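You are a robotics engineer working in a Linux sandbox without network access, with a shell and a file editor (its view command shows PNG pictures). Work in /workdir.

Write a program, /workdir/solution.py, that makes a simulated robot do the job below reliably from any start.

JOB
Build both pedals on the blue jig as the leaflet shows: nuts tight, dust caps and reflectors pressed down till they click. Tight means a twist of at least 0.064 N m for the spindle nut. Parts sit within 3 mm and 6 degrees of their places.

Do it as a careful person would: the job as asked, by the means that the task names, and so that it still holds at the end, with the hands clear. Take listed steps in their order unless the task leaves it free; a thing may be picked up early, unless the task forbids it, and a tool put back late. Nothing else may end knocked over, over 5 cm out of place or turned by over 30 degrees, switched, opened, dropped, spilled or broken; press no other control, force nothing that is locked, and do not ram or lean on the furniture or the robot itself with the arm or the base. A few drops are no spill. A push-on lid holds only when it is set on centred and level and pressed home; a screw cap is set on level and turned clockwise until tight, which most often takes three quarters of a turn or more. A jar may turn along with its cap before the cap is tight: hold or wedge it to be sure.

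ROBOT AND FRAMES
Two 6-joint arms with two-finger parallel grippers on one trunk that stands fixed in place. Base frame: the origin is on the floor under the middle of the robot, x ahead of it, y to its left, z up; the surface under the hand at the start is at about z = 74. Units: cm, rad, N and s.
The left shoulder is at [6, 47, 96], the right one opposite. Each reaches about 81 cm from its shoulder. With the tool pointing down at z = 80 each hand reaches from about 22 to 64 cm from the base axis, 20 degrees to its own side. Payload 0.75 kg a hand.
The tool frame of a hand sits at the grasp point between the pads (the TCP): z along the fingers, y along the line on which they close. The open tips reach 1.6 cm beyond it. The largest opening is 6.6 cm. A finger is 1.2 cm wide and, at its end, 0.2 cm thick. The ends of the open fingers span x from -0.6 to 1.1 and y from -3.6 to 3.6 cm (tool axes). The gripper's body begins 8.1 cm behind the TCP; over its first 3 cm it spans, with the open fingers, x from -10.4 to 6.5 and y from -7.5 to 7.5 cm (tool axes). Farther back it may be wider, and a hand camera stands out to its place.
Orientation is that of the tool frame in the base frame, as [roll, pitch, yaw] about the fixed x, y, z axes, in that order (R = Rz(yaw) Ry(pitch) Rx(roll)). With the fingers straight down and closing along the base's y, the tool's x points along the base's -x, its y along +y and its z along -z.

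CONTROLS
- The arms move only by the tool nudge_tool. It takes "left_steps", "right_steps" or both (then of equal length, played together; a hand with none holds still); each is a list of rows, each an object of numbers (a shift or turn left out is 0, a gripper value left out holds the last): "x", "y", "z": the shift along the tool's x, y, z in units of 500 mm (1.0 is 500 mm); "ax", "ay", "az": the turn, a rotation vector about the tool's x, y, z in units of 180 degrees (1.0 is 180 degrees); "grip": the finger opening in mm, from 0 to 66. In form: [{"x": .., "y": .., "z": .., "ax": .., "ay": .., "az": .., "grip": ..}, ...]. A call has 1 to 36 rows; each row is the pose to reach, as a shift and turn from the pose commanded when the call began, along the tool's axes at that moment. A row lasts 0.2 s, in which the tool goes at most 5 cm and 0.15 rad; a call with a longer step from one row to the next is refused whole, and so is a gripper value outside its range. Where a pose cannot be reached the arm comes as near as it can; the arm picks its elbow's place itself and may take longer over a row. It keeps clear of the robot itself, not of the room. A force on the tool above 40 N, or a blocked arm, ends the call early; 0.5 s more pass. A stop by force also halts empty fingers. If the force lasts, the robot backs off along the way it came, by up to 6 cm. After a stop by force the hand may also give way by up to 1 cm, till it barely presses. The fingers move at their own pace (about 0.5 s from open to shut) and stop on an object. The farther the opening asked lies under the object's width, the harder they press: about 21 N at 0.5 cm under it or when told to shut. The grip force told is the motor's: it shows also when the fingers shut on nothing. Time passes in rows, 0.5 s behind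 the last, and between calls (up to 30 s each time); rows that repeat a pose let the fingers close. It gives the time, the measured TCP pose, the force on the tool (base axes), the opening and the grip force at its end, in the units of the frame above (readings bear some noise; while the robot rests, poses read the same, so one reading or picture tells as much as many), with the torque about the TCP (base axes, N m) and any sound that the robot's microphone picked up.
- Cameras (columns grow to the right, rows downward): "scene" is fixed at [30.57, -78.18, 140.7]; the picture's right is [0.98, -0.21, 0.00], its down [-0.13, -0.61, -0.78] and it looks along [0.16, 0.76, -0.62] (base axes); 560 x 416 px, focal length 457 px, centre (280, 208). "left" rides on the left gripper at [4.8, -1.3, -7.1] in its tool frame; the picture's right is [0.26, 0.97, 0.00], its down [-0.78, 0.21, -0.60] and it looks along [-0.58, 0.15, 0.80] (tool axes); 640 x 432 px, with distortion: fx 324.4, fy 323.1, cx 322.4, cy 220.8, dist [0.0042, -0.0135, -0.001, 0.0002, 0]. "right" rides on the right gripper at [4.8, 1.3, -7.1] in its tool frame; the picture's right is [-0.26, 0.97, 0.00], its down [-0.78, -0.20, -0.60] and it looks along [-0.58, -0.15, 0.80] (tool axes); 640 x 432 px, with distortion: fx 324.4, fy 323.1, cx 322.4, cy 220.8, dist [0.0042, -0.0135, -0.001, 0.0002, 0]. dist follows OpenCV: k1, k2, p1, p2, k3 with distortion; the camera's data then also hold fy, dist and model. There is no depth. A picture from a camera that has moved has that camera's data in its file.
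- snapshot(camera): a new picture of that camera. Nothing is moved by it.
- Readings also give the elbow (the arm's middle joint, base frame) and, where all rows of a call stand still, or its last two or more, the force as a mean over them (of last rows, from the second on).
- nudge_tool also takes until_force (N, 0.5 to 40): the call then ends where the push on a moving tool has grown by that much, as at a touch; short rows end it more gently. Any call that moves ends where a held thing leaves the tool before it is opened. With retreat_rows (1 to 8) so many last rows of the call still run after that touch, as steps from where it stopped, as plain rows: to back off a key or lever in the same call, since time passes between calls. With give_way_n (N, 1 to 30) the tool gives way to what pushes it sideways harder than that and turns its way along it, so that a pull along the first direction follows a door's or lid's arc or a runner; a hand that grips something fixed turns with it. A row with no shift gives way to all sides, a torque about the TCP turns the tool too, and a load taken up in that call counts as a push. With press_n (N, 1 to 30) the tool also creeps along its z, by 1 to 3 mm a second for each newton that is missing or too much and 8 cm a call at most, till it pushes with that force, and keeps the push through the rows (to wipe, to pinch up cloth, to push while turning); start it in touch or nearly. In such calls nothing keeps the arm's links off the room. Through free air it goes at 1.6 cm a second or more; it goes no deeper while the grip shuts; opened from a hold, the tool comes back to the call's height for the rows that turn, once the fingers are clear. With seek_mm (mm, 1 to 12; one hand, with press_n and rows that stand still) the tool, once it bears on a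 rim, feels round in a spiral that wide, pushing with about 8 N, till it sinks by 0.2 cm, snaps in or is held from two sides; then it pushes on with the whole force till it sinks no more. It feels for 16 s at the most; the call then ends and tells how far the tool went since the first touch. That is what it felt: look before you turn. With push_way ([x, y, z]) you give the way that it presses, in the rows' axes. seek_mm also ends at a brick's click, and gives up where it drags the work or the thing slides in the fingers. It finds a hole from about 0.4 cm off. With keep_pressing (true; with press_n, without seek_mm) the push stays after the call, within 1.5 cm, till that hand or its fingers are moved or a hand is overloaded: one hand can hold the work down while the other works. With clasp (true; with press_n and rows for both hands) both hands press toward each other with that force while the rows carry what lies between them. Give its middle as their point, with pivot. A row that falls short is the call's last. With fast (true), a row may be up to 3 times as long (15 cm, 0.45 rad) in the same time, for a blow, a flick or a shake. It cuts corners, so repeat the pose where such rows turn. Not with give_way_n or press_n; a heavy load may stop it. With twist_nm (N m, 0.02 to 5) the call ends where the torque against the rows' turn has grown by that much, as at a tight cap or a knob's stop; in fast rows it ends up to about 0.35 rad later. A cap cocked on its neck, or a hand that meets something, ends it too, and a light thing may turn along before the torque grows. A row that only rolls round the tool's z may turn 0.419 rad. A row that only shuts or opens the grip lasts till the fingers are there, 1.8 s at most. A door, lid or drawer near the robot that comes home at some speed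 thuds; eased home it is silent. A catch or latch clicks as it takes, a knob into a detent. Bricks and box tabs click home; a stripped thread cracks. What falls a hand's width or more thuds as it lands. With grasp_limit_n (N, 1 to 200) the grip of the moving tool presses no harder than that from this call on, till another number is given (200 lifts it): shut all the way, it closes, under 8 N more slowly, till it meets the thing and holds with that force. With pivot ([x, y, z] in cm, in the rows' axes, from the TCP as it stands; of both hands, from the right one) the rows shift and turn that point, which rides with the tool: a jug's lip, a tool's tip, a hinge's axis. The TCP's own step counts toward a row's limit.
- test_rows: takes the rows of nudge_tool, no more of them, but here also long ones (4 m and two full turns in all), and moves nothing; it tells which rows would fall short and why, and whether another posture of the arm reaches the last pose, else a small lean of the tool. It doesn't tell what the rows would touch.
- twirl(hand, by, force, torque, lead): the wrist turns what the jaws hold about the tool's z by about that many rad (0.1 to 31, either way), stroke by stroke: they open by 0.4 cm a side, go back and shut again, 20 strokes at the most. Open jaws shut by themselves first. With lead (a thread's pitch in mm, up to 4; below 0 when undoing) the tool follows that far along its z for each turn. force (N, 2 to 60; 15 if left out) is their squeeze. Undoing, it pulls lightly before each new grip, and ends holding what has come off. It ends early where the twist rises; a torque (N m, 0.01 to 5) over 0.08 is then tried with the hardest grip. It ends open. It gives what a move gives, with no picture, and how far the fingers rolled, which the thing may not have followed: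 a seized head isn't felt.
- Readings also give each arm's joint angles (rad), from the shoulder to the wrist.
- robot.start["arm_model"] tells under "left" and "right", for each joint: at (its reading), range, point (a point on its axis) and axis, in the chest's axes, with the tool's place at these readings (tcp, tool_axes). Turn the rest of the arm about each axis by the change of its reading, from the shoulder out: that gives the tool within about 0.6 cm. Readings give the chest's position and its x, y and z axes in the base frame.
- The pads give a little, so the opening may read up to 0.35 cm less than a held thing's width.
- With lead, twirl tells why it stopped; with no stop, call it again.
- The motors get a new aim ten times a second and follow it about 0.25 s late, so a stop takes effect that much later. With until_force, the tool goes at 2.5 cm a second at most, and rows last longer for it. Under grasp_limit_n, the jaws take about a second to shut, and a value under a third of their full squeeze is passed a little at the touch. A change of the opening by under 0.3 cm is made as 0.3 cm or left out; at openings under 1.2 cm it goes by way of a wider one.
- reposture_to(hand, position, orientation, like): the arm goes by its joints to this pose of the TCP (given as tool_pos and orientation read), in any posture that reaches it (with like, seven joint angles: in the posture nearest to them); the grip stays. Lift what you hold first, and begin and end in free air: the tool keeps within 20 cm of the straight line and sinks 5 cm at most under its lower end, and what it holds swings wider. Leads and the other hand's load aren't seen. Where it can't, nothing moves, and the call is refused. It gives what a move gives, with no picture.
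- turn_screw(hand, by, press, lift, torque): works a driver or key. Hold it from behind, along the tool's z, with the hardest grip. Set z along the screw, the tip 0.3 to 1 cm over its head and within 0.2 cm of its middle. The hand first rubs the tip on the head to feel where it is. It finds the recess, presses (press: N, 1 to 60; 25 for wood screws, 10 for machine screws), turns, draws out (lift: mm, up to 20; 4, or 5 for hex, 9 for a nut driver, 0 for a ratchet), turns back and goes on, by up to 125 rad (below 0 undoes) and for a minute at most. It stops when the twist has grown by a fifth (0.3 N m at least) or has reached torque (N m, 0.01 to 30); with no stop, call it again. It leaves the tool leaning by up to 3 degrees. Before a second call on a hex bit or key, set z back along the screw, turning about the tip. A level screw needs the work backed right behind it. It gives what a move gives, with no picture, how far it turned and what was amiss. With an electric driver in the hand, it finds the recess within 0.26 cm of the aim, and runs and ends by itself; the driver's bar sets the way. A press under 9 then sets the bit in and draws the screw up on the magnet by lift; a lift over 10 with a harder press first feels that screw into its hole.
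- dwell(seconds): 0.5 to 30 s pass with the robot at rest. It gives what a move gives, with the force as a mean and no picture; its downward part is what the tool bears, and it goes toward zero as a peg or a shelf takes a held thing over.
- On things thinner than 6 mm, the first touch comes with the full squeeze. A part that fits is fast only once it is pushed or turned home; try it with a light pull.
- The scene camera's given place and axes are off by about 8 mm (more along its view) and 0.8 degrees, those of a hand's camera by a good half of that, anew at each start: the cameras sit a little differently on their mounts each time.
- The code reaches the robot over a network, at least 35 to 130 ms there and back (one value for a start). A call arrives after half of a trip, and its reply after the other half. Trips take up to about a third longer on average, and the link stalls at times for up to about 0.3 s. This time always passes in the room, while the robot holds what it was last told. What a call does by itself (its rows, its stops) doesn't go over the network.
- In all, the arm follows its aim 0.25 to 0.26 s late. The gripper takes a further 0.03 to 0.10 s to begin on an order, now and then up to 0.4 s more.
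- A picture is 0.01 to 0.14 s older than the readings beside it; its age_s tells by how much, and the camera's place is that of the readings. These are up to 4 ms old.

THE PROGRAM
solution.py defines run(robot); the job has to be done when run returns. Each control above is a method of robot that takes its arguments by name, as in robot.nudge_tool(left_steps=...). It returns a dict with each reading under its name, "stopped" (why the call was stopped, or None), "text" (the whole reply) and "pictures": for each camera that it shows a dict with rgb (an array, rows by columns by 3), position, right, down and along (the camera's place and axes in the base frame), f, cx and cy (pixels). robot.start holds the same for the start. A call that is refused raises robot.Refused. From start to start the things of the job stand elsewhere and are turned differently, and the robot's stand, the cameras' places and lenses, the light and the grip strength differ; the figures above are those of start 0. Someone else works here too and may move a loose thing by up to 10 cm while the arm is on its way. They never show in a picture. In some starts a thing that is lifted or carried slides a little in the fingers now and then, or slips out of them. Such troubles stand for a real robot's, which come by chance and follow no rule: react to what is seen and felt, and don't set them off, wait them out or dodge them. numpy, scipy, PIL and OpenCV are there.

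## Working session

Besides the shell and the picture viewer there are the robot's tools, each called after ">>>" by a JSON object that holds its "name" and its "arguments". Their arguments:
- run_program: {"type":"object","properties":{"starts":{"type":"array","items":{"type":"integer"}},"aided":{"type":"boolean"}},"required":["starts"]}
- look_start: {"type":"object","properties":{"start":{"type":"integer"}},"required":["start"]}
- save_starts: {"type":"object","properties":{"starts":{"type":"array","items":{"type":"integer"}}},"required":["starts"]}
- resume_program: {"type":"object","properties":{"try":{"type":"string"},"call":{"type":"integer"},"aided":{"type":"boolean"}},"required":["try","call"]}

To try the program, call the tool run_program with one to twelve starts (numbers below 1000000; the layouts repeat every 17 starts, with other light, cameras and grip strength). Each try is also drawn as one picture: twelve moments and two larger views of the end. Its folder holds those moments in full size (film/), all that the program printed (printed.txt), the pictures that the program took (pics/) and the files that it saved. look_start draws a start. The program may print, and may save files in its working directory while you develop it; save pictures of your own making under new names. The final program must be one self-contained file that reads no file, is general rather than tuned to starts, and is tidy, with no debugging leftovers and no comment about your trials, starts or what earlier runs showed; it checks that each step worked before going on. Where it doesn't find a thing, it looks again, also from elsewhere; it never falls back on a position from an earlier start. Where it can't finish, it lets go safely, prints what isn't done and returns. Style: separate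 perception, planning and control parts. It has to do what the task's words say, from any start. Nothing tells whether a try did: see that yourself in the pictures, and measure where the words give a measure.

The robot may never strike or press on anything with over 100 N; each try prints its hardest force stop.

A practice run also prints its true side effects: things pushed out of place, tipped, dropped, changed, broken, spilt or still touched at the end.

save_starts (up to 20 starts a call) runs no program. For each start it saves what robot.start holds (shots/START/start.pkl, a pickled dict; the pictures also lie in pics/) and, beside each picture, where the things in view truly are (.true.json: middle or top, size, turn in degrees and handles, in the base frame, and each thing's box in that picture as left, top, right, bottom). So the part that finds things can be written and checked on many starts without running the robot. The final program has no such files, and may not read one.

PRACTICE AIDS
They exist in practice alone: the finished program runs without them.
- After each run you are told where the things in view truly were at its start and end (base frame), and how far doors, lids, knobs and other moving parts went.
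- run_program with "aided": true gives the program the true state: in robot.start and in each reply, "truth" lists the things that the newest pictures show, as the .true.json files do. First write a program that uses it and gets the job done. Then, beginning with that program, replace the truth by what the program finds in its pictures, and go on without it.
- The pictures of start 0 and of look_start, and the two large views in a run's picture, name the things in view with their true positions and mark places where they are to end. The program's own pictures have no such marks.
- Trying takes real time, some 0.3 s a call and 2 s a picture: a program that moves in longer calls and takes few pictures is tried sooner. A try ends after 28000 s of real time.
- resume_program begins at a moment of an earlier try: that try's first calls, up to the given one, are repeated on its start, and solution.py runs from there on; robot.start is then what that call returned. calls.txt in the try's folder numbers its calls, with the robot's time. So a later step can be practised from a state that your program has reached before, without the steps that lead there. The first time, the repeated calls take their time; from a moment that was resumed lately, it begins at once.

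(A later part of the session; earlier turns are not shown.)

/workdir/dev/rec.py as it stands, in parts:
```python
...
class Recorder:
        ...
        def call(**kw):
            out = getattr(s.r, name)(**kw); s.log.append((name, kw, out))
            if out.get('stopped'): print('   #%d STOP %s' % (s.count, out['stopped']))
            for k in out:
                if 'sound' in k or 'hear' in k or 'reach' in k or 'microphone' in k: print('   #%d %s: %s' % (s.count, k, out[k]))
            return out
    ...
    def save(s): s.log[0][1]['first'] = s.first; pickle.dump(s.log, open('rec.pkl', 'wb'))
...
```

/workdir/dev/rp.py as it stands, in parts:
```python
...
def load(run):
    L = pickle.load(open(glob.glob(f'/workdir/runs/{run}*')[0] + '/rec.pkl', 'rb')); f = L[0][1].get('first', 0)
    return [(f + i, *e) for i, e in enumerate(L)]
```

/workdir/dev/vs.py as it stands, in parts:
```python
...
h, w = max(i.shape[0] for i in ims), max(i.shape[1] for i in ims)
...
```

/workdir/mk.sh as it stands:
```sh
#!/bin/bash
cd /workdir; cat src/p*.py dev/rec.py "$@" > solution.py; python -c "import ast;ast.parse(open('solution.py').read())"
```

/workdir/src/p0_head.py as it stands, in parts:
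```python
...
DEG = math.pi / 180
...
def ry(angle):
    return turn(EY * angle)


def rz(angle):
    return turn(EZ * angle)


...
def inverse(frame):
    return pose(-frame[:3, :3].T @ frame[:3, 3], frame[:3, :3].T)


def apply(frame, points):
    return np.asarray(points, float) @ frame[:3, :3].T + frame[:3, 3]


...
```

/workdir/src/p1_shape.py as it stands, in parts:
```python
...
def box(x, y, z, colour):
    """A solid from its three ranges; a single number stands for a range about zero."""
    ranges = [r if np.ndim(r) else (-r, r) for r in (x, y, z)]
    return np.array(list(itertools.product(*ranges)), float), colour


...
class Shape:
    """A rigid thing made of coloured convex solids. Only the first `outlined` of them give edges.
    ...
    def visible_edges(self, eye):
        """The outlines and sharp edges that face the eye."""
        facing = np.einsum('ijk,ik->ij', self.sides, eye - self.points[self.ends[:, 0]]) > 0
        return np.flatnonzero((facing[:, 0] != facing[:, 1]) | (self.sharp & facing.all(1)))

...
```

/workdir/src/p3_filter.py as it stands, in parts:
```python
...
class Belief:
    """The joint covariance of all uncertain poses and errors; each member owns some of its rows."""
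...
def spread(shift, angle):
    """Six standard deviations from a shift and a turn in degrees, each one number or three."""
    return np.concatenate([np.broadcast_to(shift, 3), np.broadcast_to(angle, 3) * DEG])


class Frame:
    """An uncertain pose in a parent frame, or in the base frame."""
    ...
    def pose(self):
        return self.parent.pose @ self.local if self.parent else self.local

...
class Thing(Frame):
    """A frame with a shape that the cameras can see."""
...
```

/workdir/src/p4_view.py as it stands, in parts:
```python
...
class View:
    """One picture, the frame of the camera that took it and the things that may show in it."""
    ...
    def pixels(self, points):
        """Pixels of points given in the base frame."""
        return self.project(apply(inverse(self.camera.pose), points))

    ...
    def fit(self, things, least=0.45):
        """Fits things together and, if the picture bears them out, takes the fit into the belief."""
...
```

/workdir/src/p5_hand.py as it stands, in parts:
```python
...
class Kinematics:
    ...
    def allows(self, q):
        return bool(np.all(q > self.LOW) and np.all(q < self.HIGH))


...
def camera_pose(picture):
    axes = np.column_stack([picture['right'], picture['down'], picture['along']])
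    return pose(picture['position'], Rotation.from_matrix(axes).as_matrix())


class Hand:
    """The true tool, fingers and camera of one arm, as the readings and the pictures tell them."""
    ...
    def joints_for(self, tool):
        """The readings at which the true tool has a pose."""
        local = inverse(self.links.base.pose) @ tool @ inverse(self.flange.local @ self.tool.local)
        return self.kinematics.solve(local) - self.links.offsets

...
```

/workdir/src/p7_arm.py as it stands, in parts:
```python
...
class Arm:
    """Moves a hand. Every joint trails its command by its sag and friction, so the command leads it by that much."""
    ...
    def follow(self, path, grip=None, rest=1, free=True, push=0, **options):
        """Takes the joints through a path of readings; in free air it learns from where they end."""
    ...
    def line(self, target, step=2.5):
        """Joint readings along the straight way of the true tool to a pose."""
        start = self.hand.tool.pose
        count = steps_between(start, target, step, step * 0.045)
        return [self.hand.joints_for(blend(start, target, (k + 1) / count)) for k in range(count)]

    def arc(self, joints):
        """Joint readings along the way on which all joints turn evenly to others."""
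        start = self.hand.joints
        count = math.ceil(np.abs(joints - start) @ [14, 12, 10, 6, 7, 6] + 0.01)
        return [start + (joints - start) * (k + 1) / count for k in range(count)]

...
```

```bash
cd /workdir && cut -c1-200 runs/033_start7/printed.txt | head -30
```

```text
-- taps2
   #850 settled in 1 [ 0.06 -0.02  2.77]
   truth pedal body [54.0, 7.7, 82.2] -94.0 0 [77.8, 86.6]
   truth pedal reflector [54.4, 12.0, 83.5] -94.0 0 [80.4, 86.6]
   #852 heard: snap
12 True [ 0.3  4.1 16.8] [ 1.11  0.78 -1.39] snap
   truth pedal body [54.0, 7.8, 82.2] -95.0 1 [77.7, 86.7]
   truth pedal reflector [54.4, 12.0, 83.3] -95.0 1 [80.1, 86.4]
24 True [ 3.   7.5 29.6] [ 1.01  1.08 -1.69] None
   truth pedal body [54.0, 7.8, 82.2] -95.0 1 [77.7, 86.7]
   truth pedal reflector [54.4, 12.0, 83.2] -95.0 1 [80.1, 86.3]
30 True [ 5.   9.1 32.9] [ 1.14  1.39 -2.3 ] None
   truth pedal body [54.0, 7.8, 82.2] -95.0 1 [77.7, 86.7]
   truth pedal reflector [54.4, 12.1, 83.2] -95.0 1 [80.1, 86.3]
34 True [ 1.7 13.  36.6] [ 0.62  1.94 -2.42] None
   truth pedal body [54.0, 7.8, 82.2] -95.0 2 [77.7, 86.8]
   truth pedal reflector [54.3, 12.1, 83.2] -95.0 1 [80.1, 86.3]
   #860 STOP stopped in row 2 (left hand): the force on the tool passed its limit at 44 N (the readings are from after the stop); the commanded pose is now the measured one
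55 False [ 1.8 -1.2 -0.5] [ 0.76  1.66 -2.43] None
   truth pedal body [54.1, 7.8, 82.2] -95.0 1 [77.8, 86.7]
   truth pedal reflector [54.5, 12.1, 83.3] -95.0 1 [80.2, 86.4]
   truth pedal body [54.0, 7.8, 83.3] -94.0 1 [78.7, 87.8]
   truth pedal reflector [54.3, 12.0, 84.5] -94.0 1 [81.4, 87.6]
   #865 look  [0.71 0.11 0.27]
     rel mm [  0.02   0.02 -58.12] [0.48 0.52 0.6 ] tilt [0.1  0.12] body -93.46095575846722 F [ 0.8 -0.3 -4.5]
   #874 settled in 6 [-1.44  1.   -0.41]
gap 0.35
   truth pedal body [54.0, 7.7, 82.2] -94.0 1 [77.8, 86.7]
   truth pedal reflector [54.4, 12.0, 83.3] -94.0 0 [80.2, 86.4]
0.3 [ 0.4 -0.8 -5.1] 0.35
```

```bash
cd /workdir
df -h /workdir /tmp | cat; du -sh runs; ls runs/033_start7/pics | head -5; ls shots/0 shots/0/pics
python - <<'E'
import pickle,cv2,numpy as np
ims=[]
for n in range(17):
    s=pickle.load(open(f'shots/{n}/start.pkl','rb')); p=s['pictures']['scene']; im=cv2.resize(p['rgb'][...,::-1],(480,357),interpolation=cv2.INTER_AREA).copy()
    cv2.putText(im,str(n),(5,20),0,.7,(0,255,255),2); ims.append(im); print(n,np.round(p['position']),np.round(p['along'],2),round(p['f']),np.round(s['left_tool_pos']),np.round(s['right_tool_pos']))
ims+= [0*ims[0]]*3
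cv2.imwrite('tmp/a.png',np.vstack([np.hstack(ims[i:i+4]) for i in range(0,20,4)]))
E
```

```text
Filesystem      Size  Used Avail Use% Mounted on
/dev/vda        252G  2.4G   79G   3% /
/dev/vda        252G  2.4G   79G   3% /
887M	runs
919_scene.json
919_scene.png
924_left.json
924_left.png
926_left.json
shots/0:
pics
start.pkl

shots/0/pics:
000_left.json
000_left.png
000_left.true.json
000_right.json
000_right.png
000_right.true.json
000_scene.json
000_scene.png
000_scene.true.json
0 [ 31. -78. 141.] [ 0.16  0.76 -0.62] 457 [ 34.  24. 101.] [ 27. -10. 107.]
1 [ 37. -94. 169.] [ 0.13  0.72 -0.68] 572 [ 37.  20. 100.] [ 32. -14. 104.]
2 [ 30.  68. 143.] [ 0.18 -0.72 -0.67] 453 [ 31.  17. 107.] [ 27. -10. 108.]
3 [ 21. -93. 118.] [ 0.29  0.88 -0.38] 533 [ 31.  18. 108.] [ 32. -14. 102.]
4 [ 31.   6. 181.] [ 0.23 -0.01 -0.97] 530 [ 32.  16. 108.] [ 33. -12. 105.]
5 [ 14. -74. 145.] [ 0.32  0.69 -0.65] 420 [ 42.  26. 101.] [ 33. -11. 101.]
6 [ 15.  70. 141.] [ 0.32 -0.69 -0.65] 469 [ 30.  18. 108.] [ 33. -12. 103.]
7 [ 32. -16. 183.] [ 0.22  0.16 -0.96] 557 [ 32.  14. 106.] [ 34. -11. 100.]
8 [  8. -82. 140.] [ 0.47  0.67 -0.58] 540 [38. 16. 98.] [ 26. -12. 108.]
9 [ 27. -67. 144.] [ 0.25  0.7  -0.67] 436 [ 33.  13. 101.] [ 34.  -9. 103.]
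10 [ 16. -81. 141.] [ 0.37  0.72 -0.59] 506 [ 37.  20. 102.] [ 27. -10. 108.]
11 [ 13.  90. 109.] [ 0.4  -0.87 -0.29] 572 [ 43.  26. 100.] [ 34. -10. 102.]
12 [ 38. -74. 144.] [ 0.12  0.73 -0.67] 411 [ 36.  22. 102.] [ 33. -12. 103.]
13 [ 14. -74. 116.] [ 0.42  0.83 -0.36] 523 [44. 27. 98.] [ 33. -12. 100.]
14 [ 23.  67. 133.] [ 0.34 -0.75 -0.56] 523 [ 33.  13. 104.] [ 36. -20.  99.]
15 [  6.  76. 182.] [ 0.29 -0.54 -0.79] 572 [ 35.  23. 105.] [ 33. -13. 105.]
16 [ 31. -75. 151.] [ 0.18  0.71 -0.68] 503 [ 39.  26. 103.] [ 34. -10. 103.]
```

View /workdir/tmp/a.png

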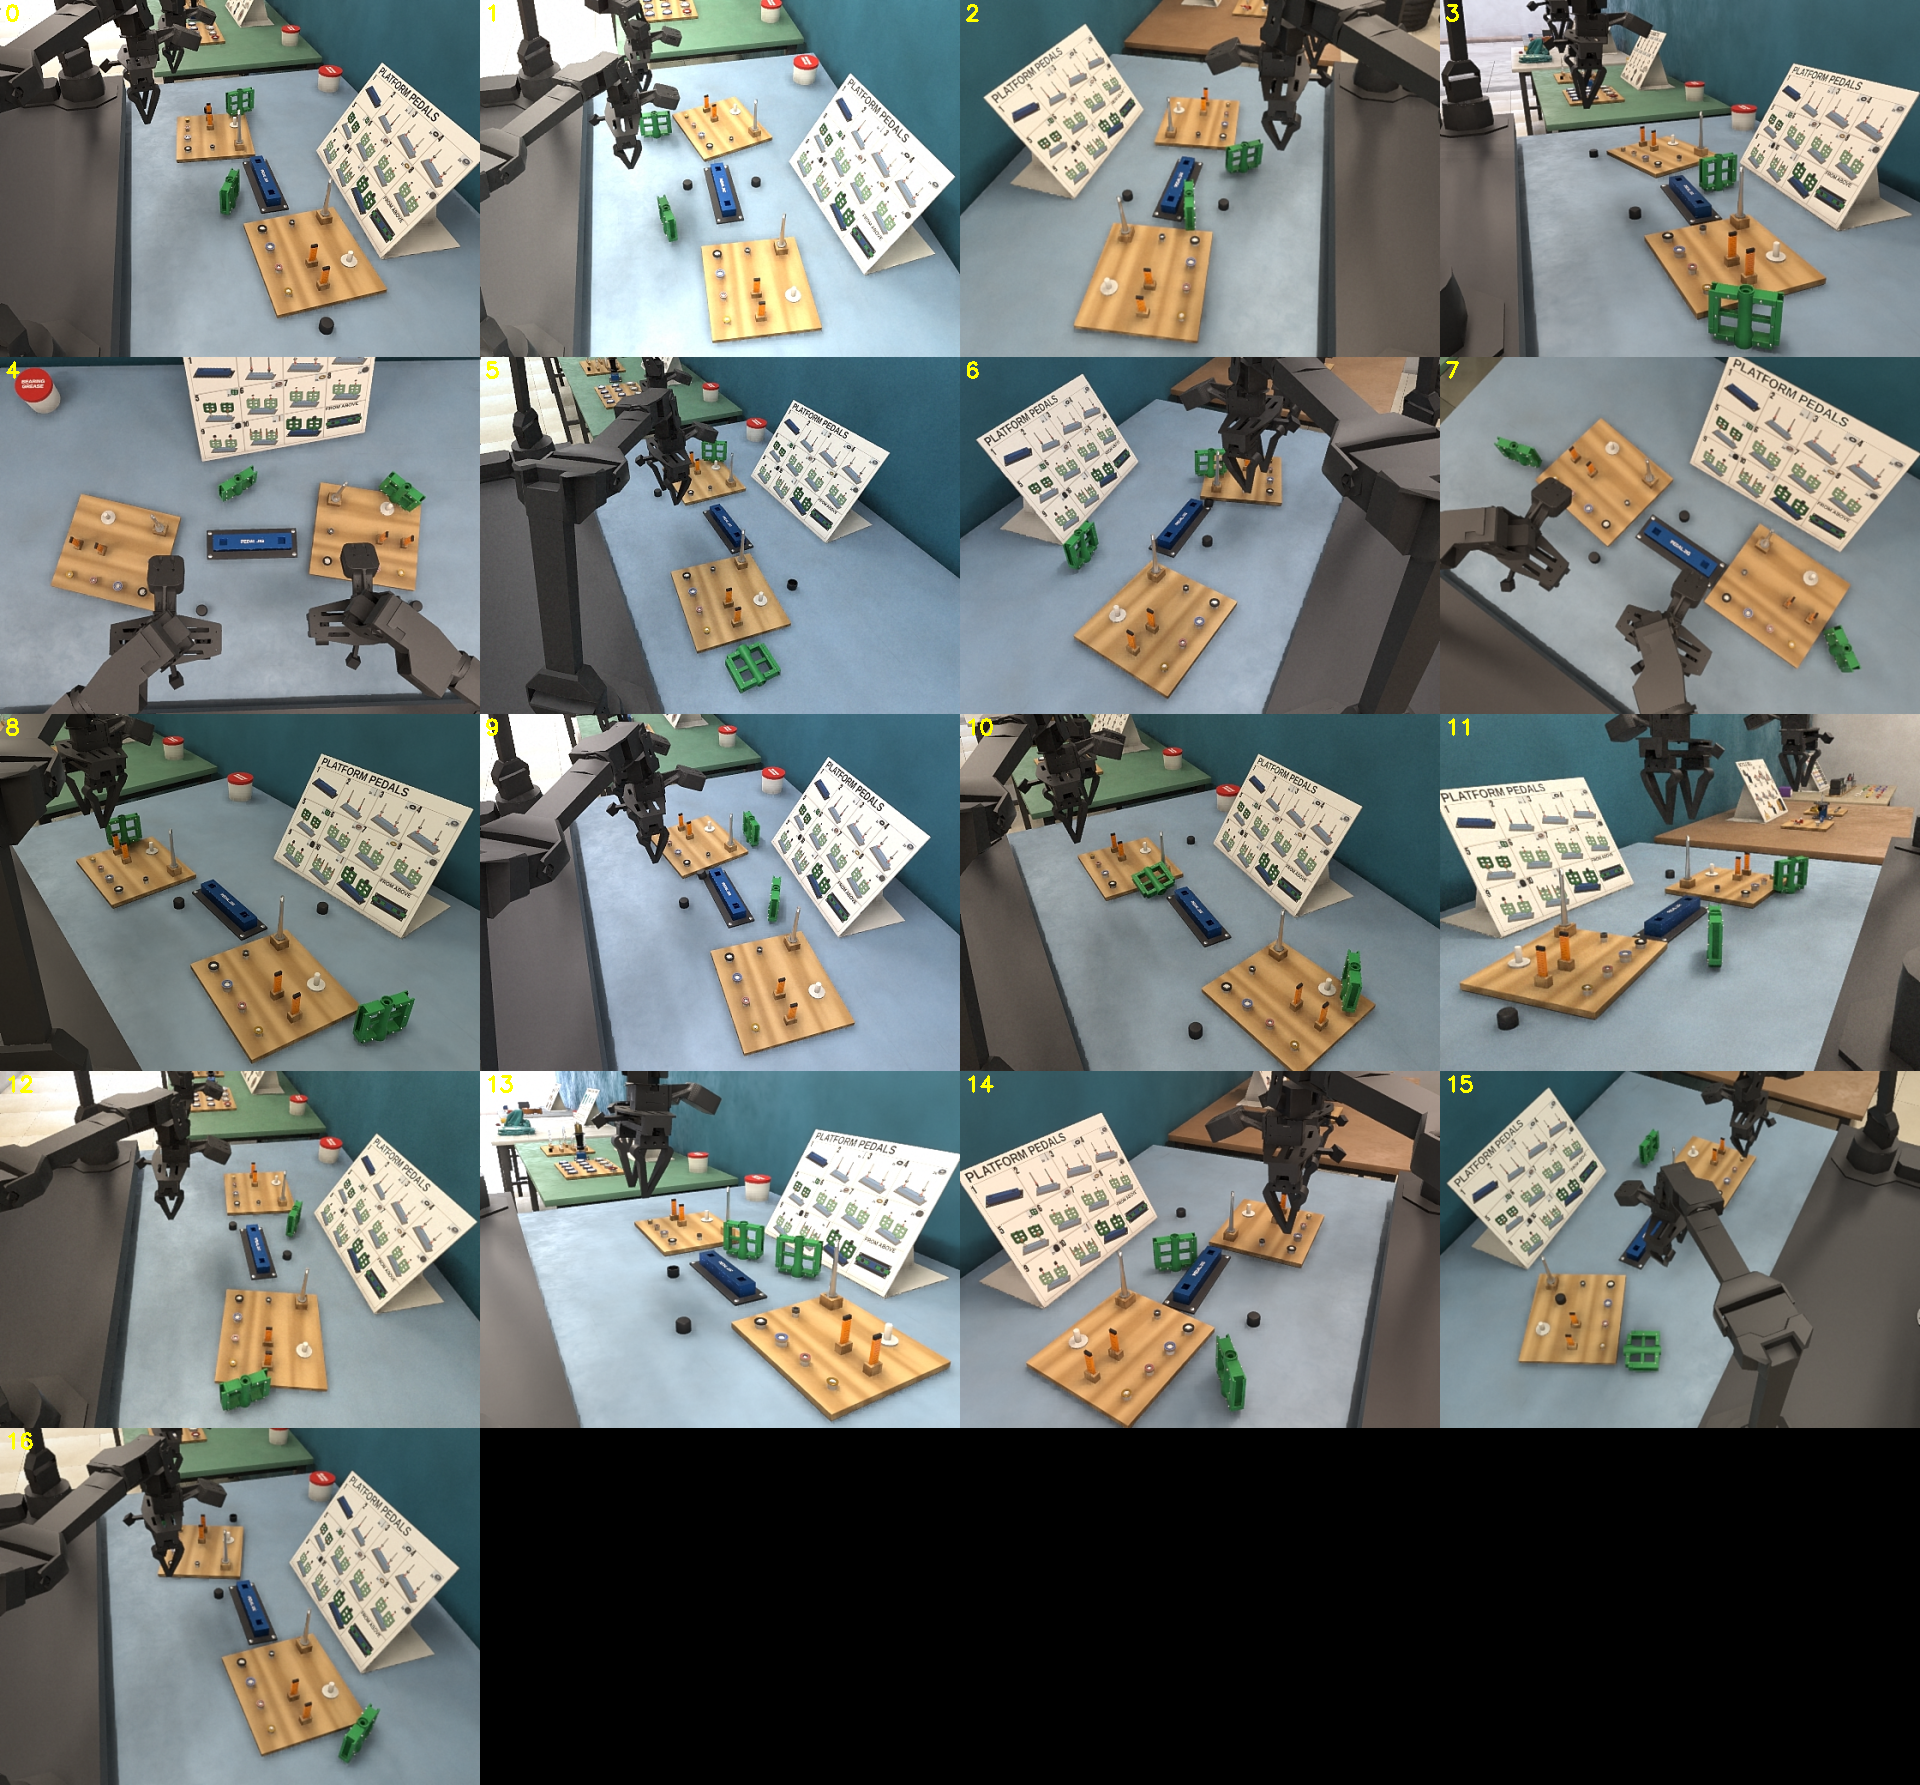

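```bash
cd /workdir && cat dev/lib.py dev/vs.py; cat > dev/gm.py <<'E'
import sys; sys.path.insert(0,'dev')
from lib import *
def gripper(side):
    cam=[(x,y,z) for y in (-2.3,2.3) for x,z in ((-10.5,-9.4),(-6.4,-11.3),(-11.7,-12.0),(-7.6,-13.9))]
    mount=[(x,y,z) for y in (-2,2) for x,z in ((-7,-11.5),(-7.6,-13.9),(-2.5,-11.5),(-2.5,-15))]
    return Shape([box((-3.2,2.9),7.6,(-11.1,-8.1),'black'),box(3,4,(-20,-11.1),'black'),(np.array(cam,float),'black'),(np.array(mount,float),'black'),
                  box((3.9,6.5),(-1.3*side-1.2,-1.3*side+1.2),(-9.3,-6.7),'black')])
out=[]
for n,name in ((4,'left'),(4,'right'),(7,'left'),(13,'right'),(11,'left'),(0,'right'),(2,'left'),(12,'right')):
    s=pickle.load(open(f'shots/{n}/start.pkl','rb')); b=Belief(); h=Hand(b,name,s); pic=s['pictures']['scene']
    g=Thing(b,'g',gripper(h.side),h.tool,pose(),spread(0,0)); cam=Frame(b,None,camera_pose(pic),spread(.8,.8))
    v=View(pic,cam,[g,*h.fingers]); print(n,v.fit(h.fingers,0.2))
    c=v.pixels(apply(h.tool.pose,[-2,0,-8])); d=np.linalg.norm(cam.position-h.tool.position); r=int(15*pic['f']/d*1.1); sc=480/(2*r)
    M=np.array([[sc,0,240-sc*c[0]],[0,sc,240-sc*c[1]]]); im=cv2.warpAffine(((pic['rgb']/255.)**.55*255).astype(np.uint8),M,(480,480),flags=cv2.INTER_CUBIC)
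    for t in [g,*h.fingers]:
        for e in t.shape.visible_edges(apply(inverse(t.pose),cam.position)):
            p=v.pixels(apply(t.pose,t.shape.points[t.shape.ends[e]]))@M[:,:2].T+M[:,2]; cv2.line(im,*[tuple(x) for x in p.astype(int).tolist()],(255,255,0),1,cv2.LINE_AA)
    out.append(im)
cv2.imwrite('tmp/a.png',np.vstack([np.hstack(out[:4]),np.hstack(out[4:])])[...,::-1])
E
python dev/gm.py
```

```text
import sys, pickle, json, glob, time
for _f in sorted(glob.glob('/workdir/src/p*.py')): exec(compile(open(_f).read(), _f, 'exec'))
np.set_printoptions(suppress=True, precision=3, linewidth=200)
def given(pic): return pose(pic['position'], Rotation.from_matrix(np.column_stack([pic['right'], pic['down'], pic['along']])).as_matrix())
def shots_of(run):
    L = pickle.load(open(f'/workdir/runs/{run}/log.pkl', 'rb'))
    return [dict(e, pic=e['pictures'][e['side']]) for e in L if 'p' in e]
def overlay(view, outlines=None, delta=None, scale=2, crop=None, wire=()):
    delta = view.belief.zero() if delta is None else delta
    im = cv2.resize(((view.rgb / 255.) ** 0.75 * 255).astype(np.uint8), None, fx=scale, fy=scale, interpolation=cv2.INTER_CUBIC)
    for t in wire:
        cam = view.camera.placed(delta)[0]; loc = inverse(cam) @ t.placed(delta)[0]
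        for e in t.shape.visible_edges(inverse(loc)[:3, 3]):
            P = apply(loc, t.shape.points[t.shape.ends[e]]); P = P[0] + np.linspace(0, 1, 12)[:, None] * (P[1] - P[0]); P = P[P[:, 2] > 1]
            if len(P) > 1: cv2.polylines(im, [(((view.project(P) + .5) * scale - .5).clip(-9000, 9000) * 16).astype(np.int32)], False, (0, 255, 255), 1, cv2.LINE_AA, 4)
    for o in outlines or []:
        px = view._motion(o, delta)[0]
        for p, s, r in zip(px, o.strengths, o.residuals):
            c = (0, 255, 0) if s > .25 and abs(r) < .7 else (255, 255, 0) if s > .25 and abs(r) < 1.5 else (255, 0, 255) if s > .25 else (255, 0, 0)
            cv2.circle(im, tuple((((p + .5) * scale - .5) * 16).astype(int).tolist()), 16, c, -1, cv2.LINE_AA, 4)
    if crop: x, y, w, h = crop; im = im[y * scale:(y + h) * scale, x * scale:(x + w) * scale]
    return im
def sheet(ims, cols, out='/workdir/tmp/a.png', labels=None):
    h, w = max(i.shape[0] for i in ims), max(i.shape[1] for i in ims)
    W = np.zeros((h * ((len(ims) + cols - 1) // cols), w * cols, 3), np.uint8)
    for j, im in enumerate(ims):
        im = np.ascontiguousarray(im)
        if labels: cv2.putText(im, str(labels[j]), (4, 14), cv2.FONT_HERSHEY_SIMPLEX, .45, (255, 255, 0), 1, cv2.LINE_AA)
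        W[j // cols * h:j // cols * h + im.shape[0], j % cols * w:j % cols * w + im.shape[1]] = im
    cv2.imwrite(out, W[..., ::-1])
"""vs.py RUN cols scale name[:x,y,w,h] ...   (crop in picture px; 'r' prefix = raw picture)"""
import sys, cv2, numpy as np, glob
import os
if os.path.exists('/workdir/tmp/a.png'): os.remove('/workdir/tmp/a.png')
run = sorted(glob.glob(f'/workdir/runs/{sys.argv[1]}*'))[-1]; cols, sc = int(sys.argv[2]), float(sys.argv[3]); ims = []; crop = None
import pickle
def raw(i, L=[]):
    if not L: L += pickle.load(open(f'{run}/rec.pkl', 'rb'))
    first = L[0][1].get('first', 0); return list(L[i - first][2]['pictures'].values())[0]['rgb'][..., ::-1]
for a in sys.argv[4:]:
    n, *c = a.split(':'); crop = list(map(int, c[0].split(','))) if c and c[0] else None if c else crop
    if n[0] == 'r':
        im = raw(int(n[1:])); im = ((im / 255.) ** .7 * 255).astype(np.uint8); k = 1
    else: im = cv2.imread(f'{run}/v/{int(n):03d}.jpg'); k = 2
    if crop: x, y, w, h = crop; im = im[y * k:(y + h) * k, x * k:(x + w) * k]
    im = cv2.resize(im, None, fx=sc / k, fy=sc / k, interpolation=cv2.INTER_CUBIC if sc > k else cv2.INTER_AREA)
    cv2.putText(im, n, (3, 13), 0, .45, (0, 255, 255), 1, 16); ims.append(im)
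h, w = max(i.shape[0] for i in ims), max(i.shape[1] for i in ims)
W = np.zeros((h * ((len(ims) + cols - 1) // cols), w * cols, 3), np.uint8)
for j, im in enumerate(ims): W[j // cols * h:j // cols * h + im.shape[0], j % cols * w:j % cols * w + im.shape[1]] = im
cv2.imwrite('/workdir/tmp/a.png', W)
4 0.0
4 0.0
7 0.0
13 0.8195685637236494
11 0.8407497799179531
0 0.8421052631578947
2 0.8333333333333334
12 0.8000000000000002
```

View /workdir/tmp/a.png

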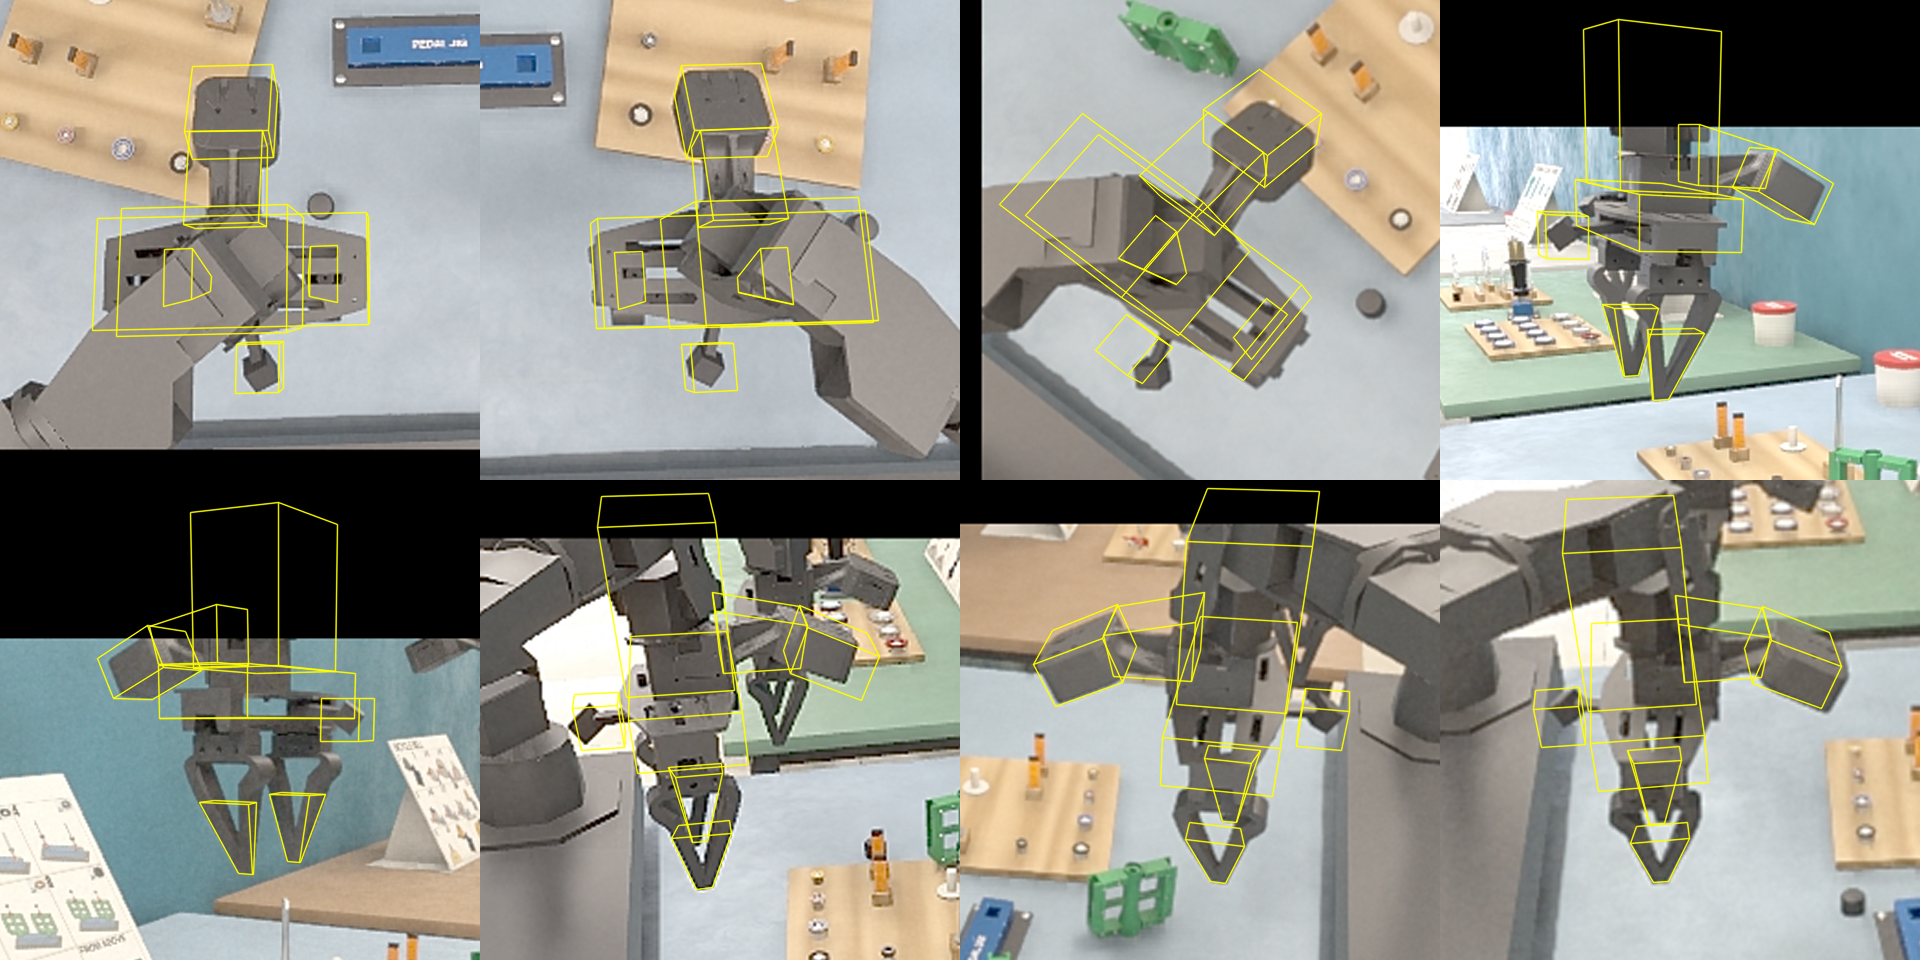

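```bash
cd /workdir && cat > dev/s0.py <<'E'
def tool_axes(azimuth, tilt, roll): return rz(azimuth) @ ry(math.pi - tilt) @ rz(roll)
def run(robot):
    robot = Recorder(robot); b = Belief(); arms = [Arm(robot, Hand(b, n, robot.start)) for n in ('left', 'right')]
    def go(a, x, y, z, daz, tilt, roll):
        h = a.hand; az = math.atan2(y * h.side - h.shoulder[1], x - h.shoulder[0]) + daz * DEG * h.side
        q = h.joints_for(pose([x, y * h.side, z], tool_axes(az, tilt * DEG, roll * DEG))); assert h.kinematics.allows(q), q
        a.follow(a.arc(q), grip=0)
    try:
        for a in arms: go(a, 32, 52, 102, 0, 0, 0)
        for a in arms:
            for p in ((34, 42, 102, 0, 0, 0), (35, 24, 102, 15, 0, 0), (34, 8, 100, 30, 0, 0), (46, 4, 100, 25, 35, 180), (50, 22, 101, 20, 35, 180), (50, 42, 101, 15, 35, 180)):
                go(a, *p); robot.snapshot(camera=a.hand.name)
            go(a, 32, 52, 102, 15, 0, 180)
        robot.snapshot(camera='scene')
    finally: robot.save()
E
./mk.sh dev/s0.py
```

```text
(no output)
```

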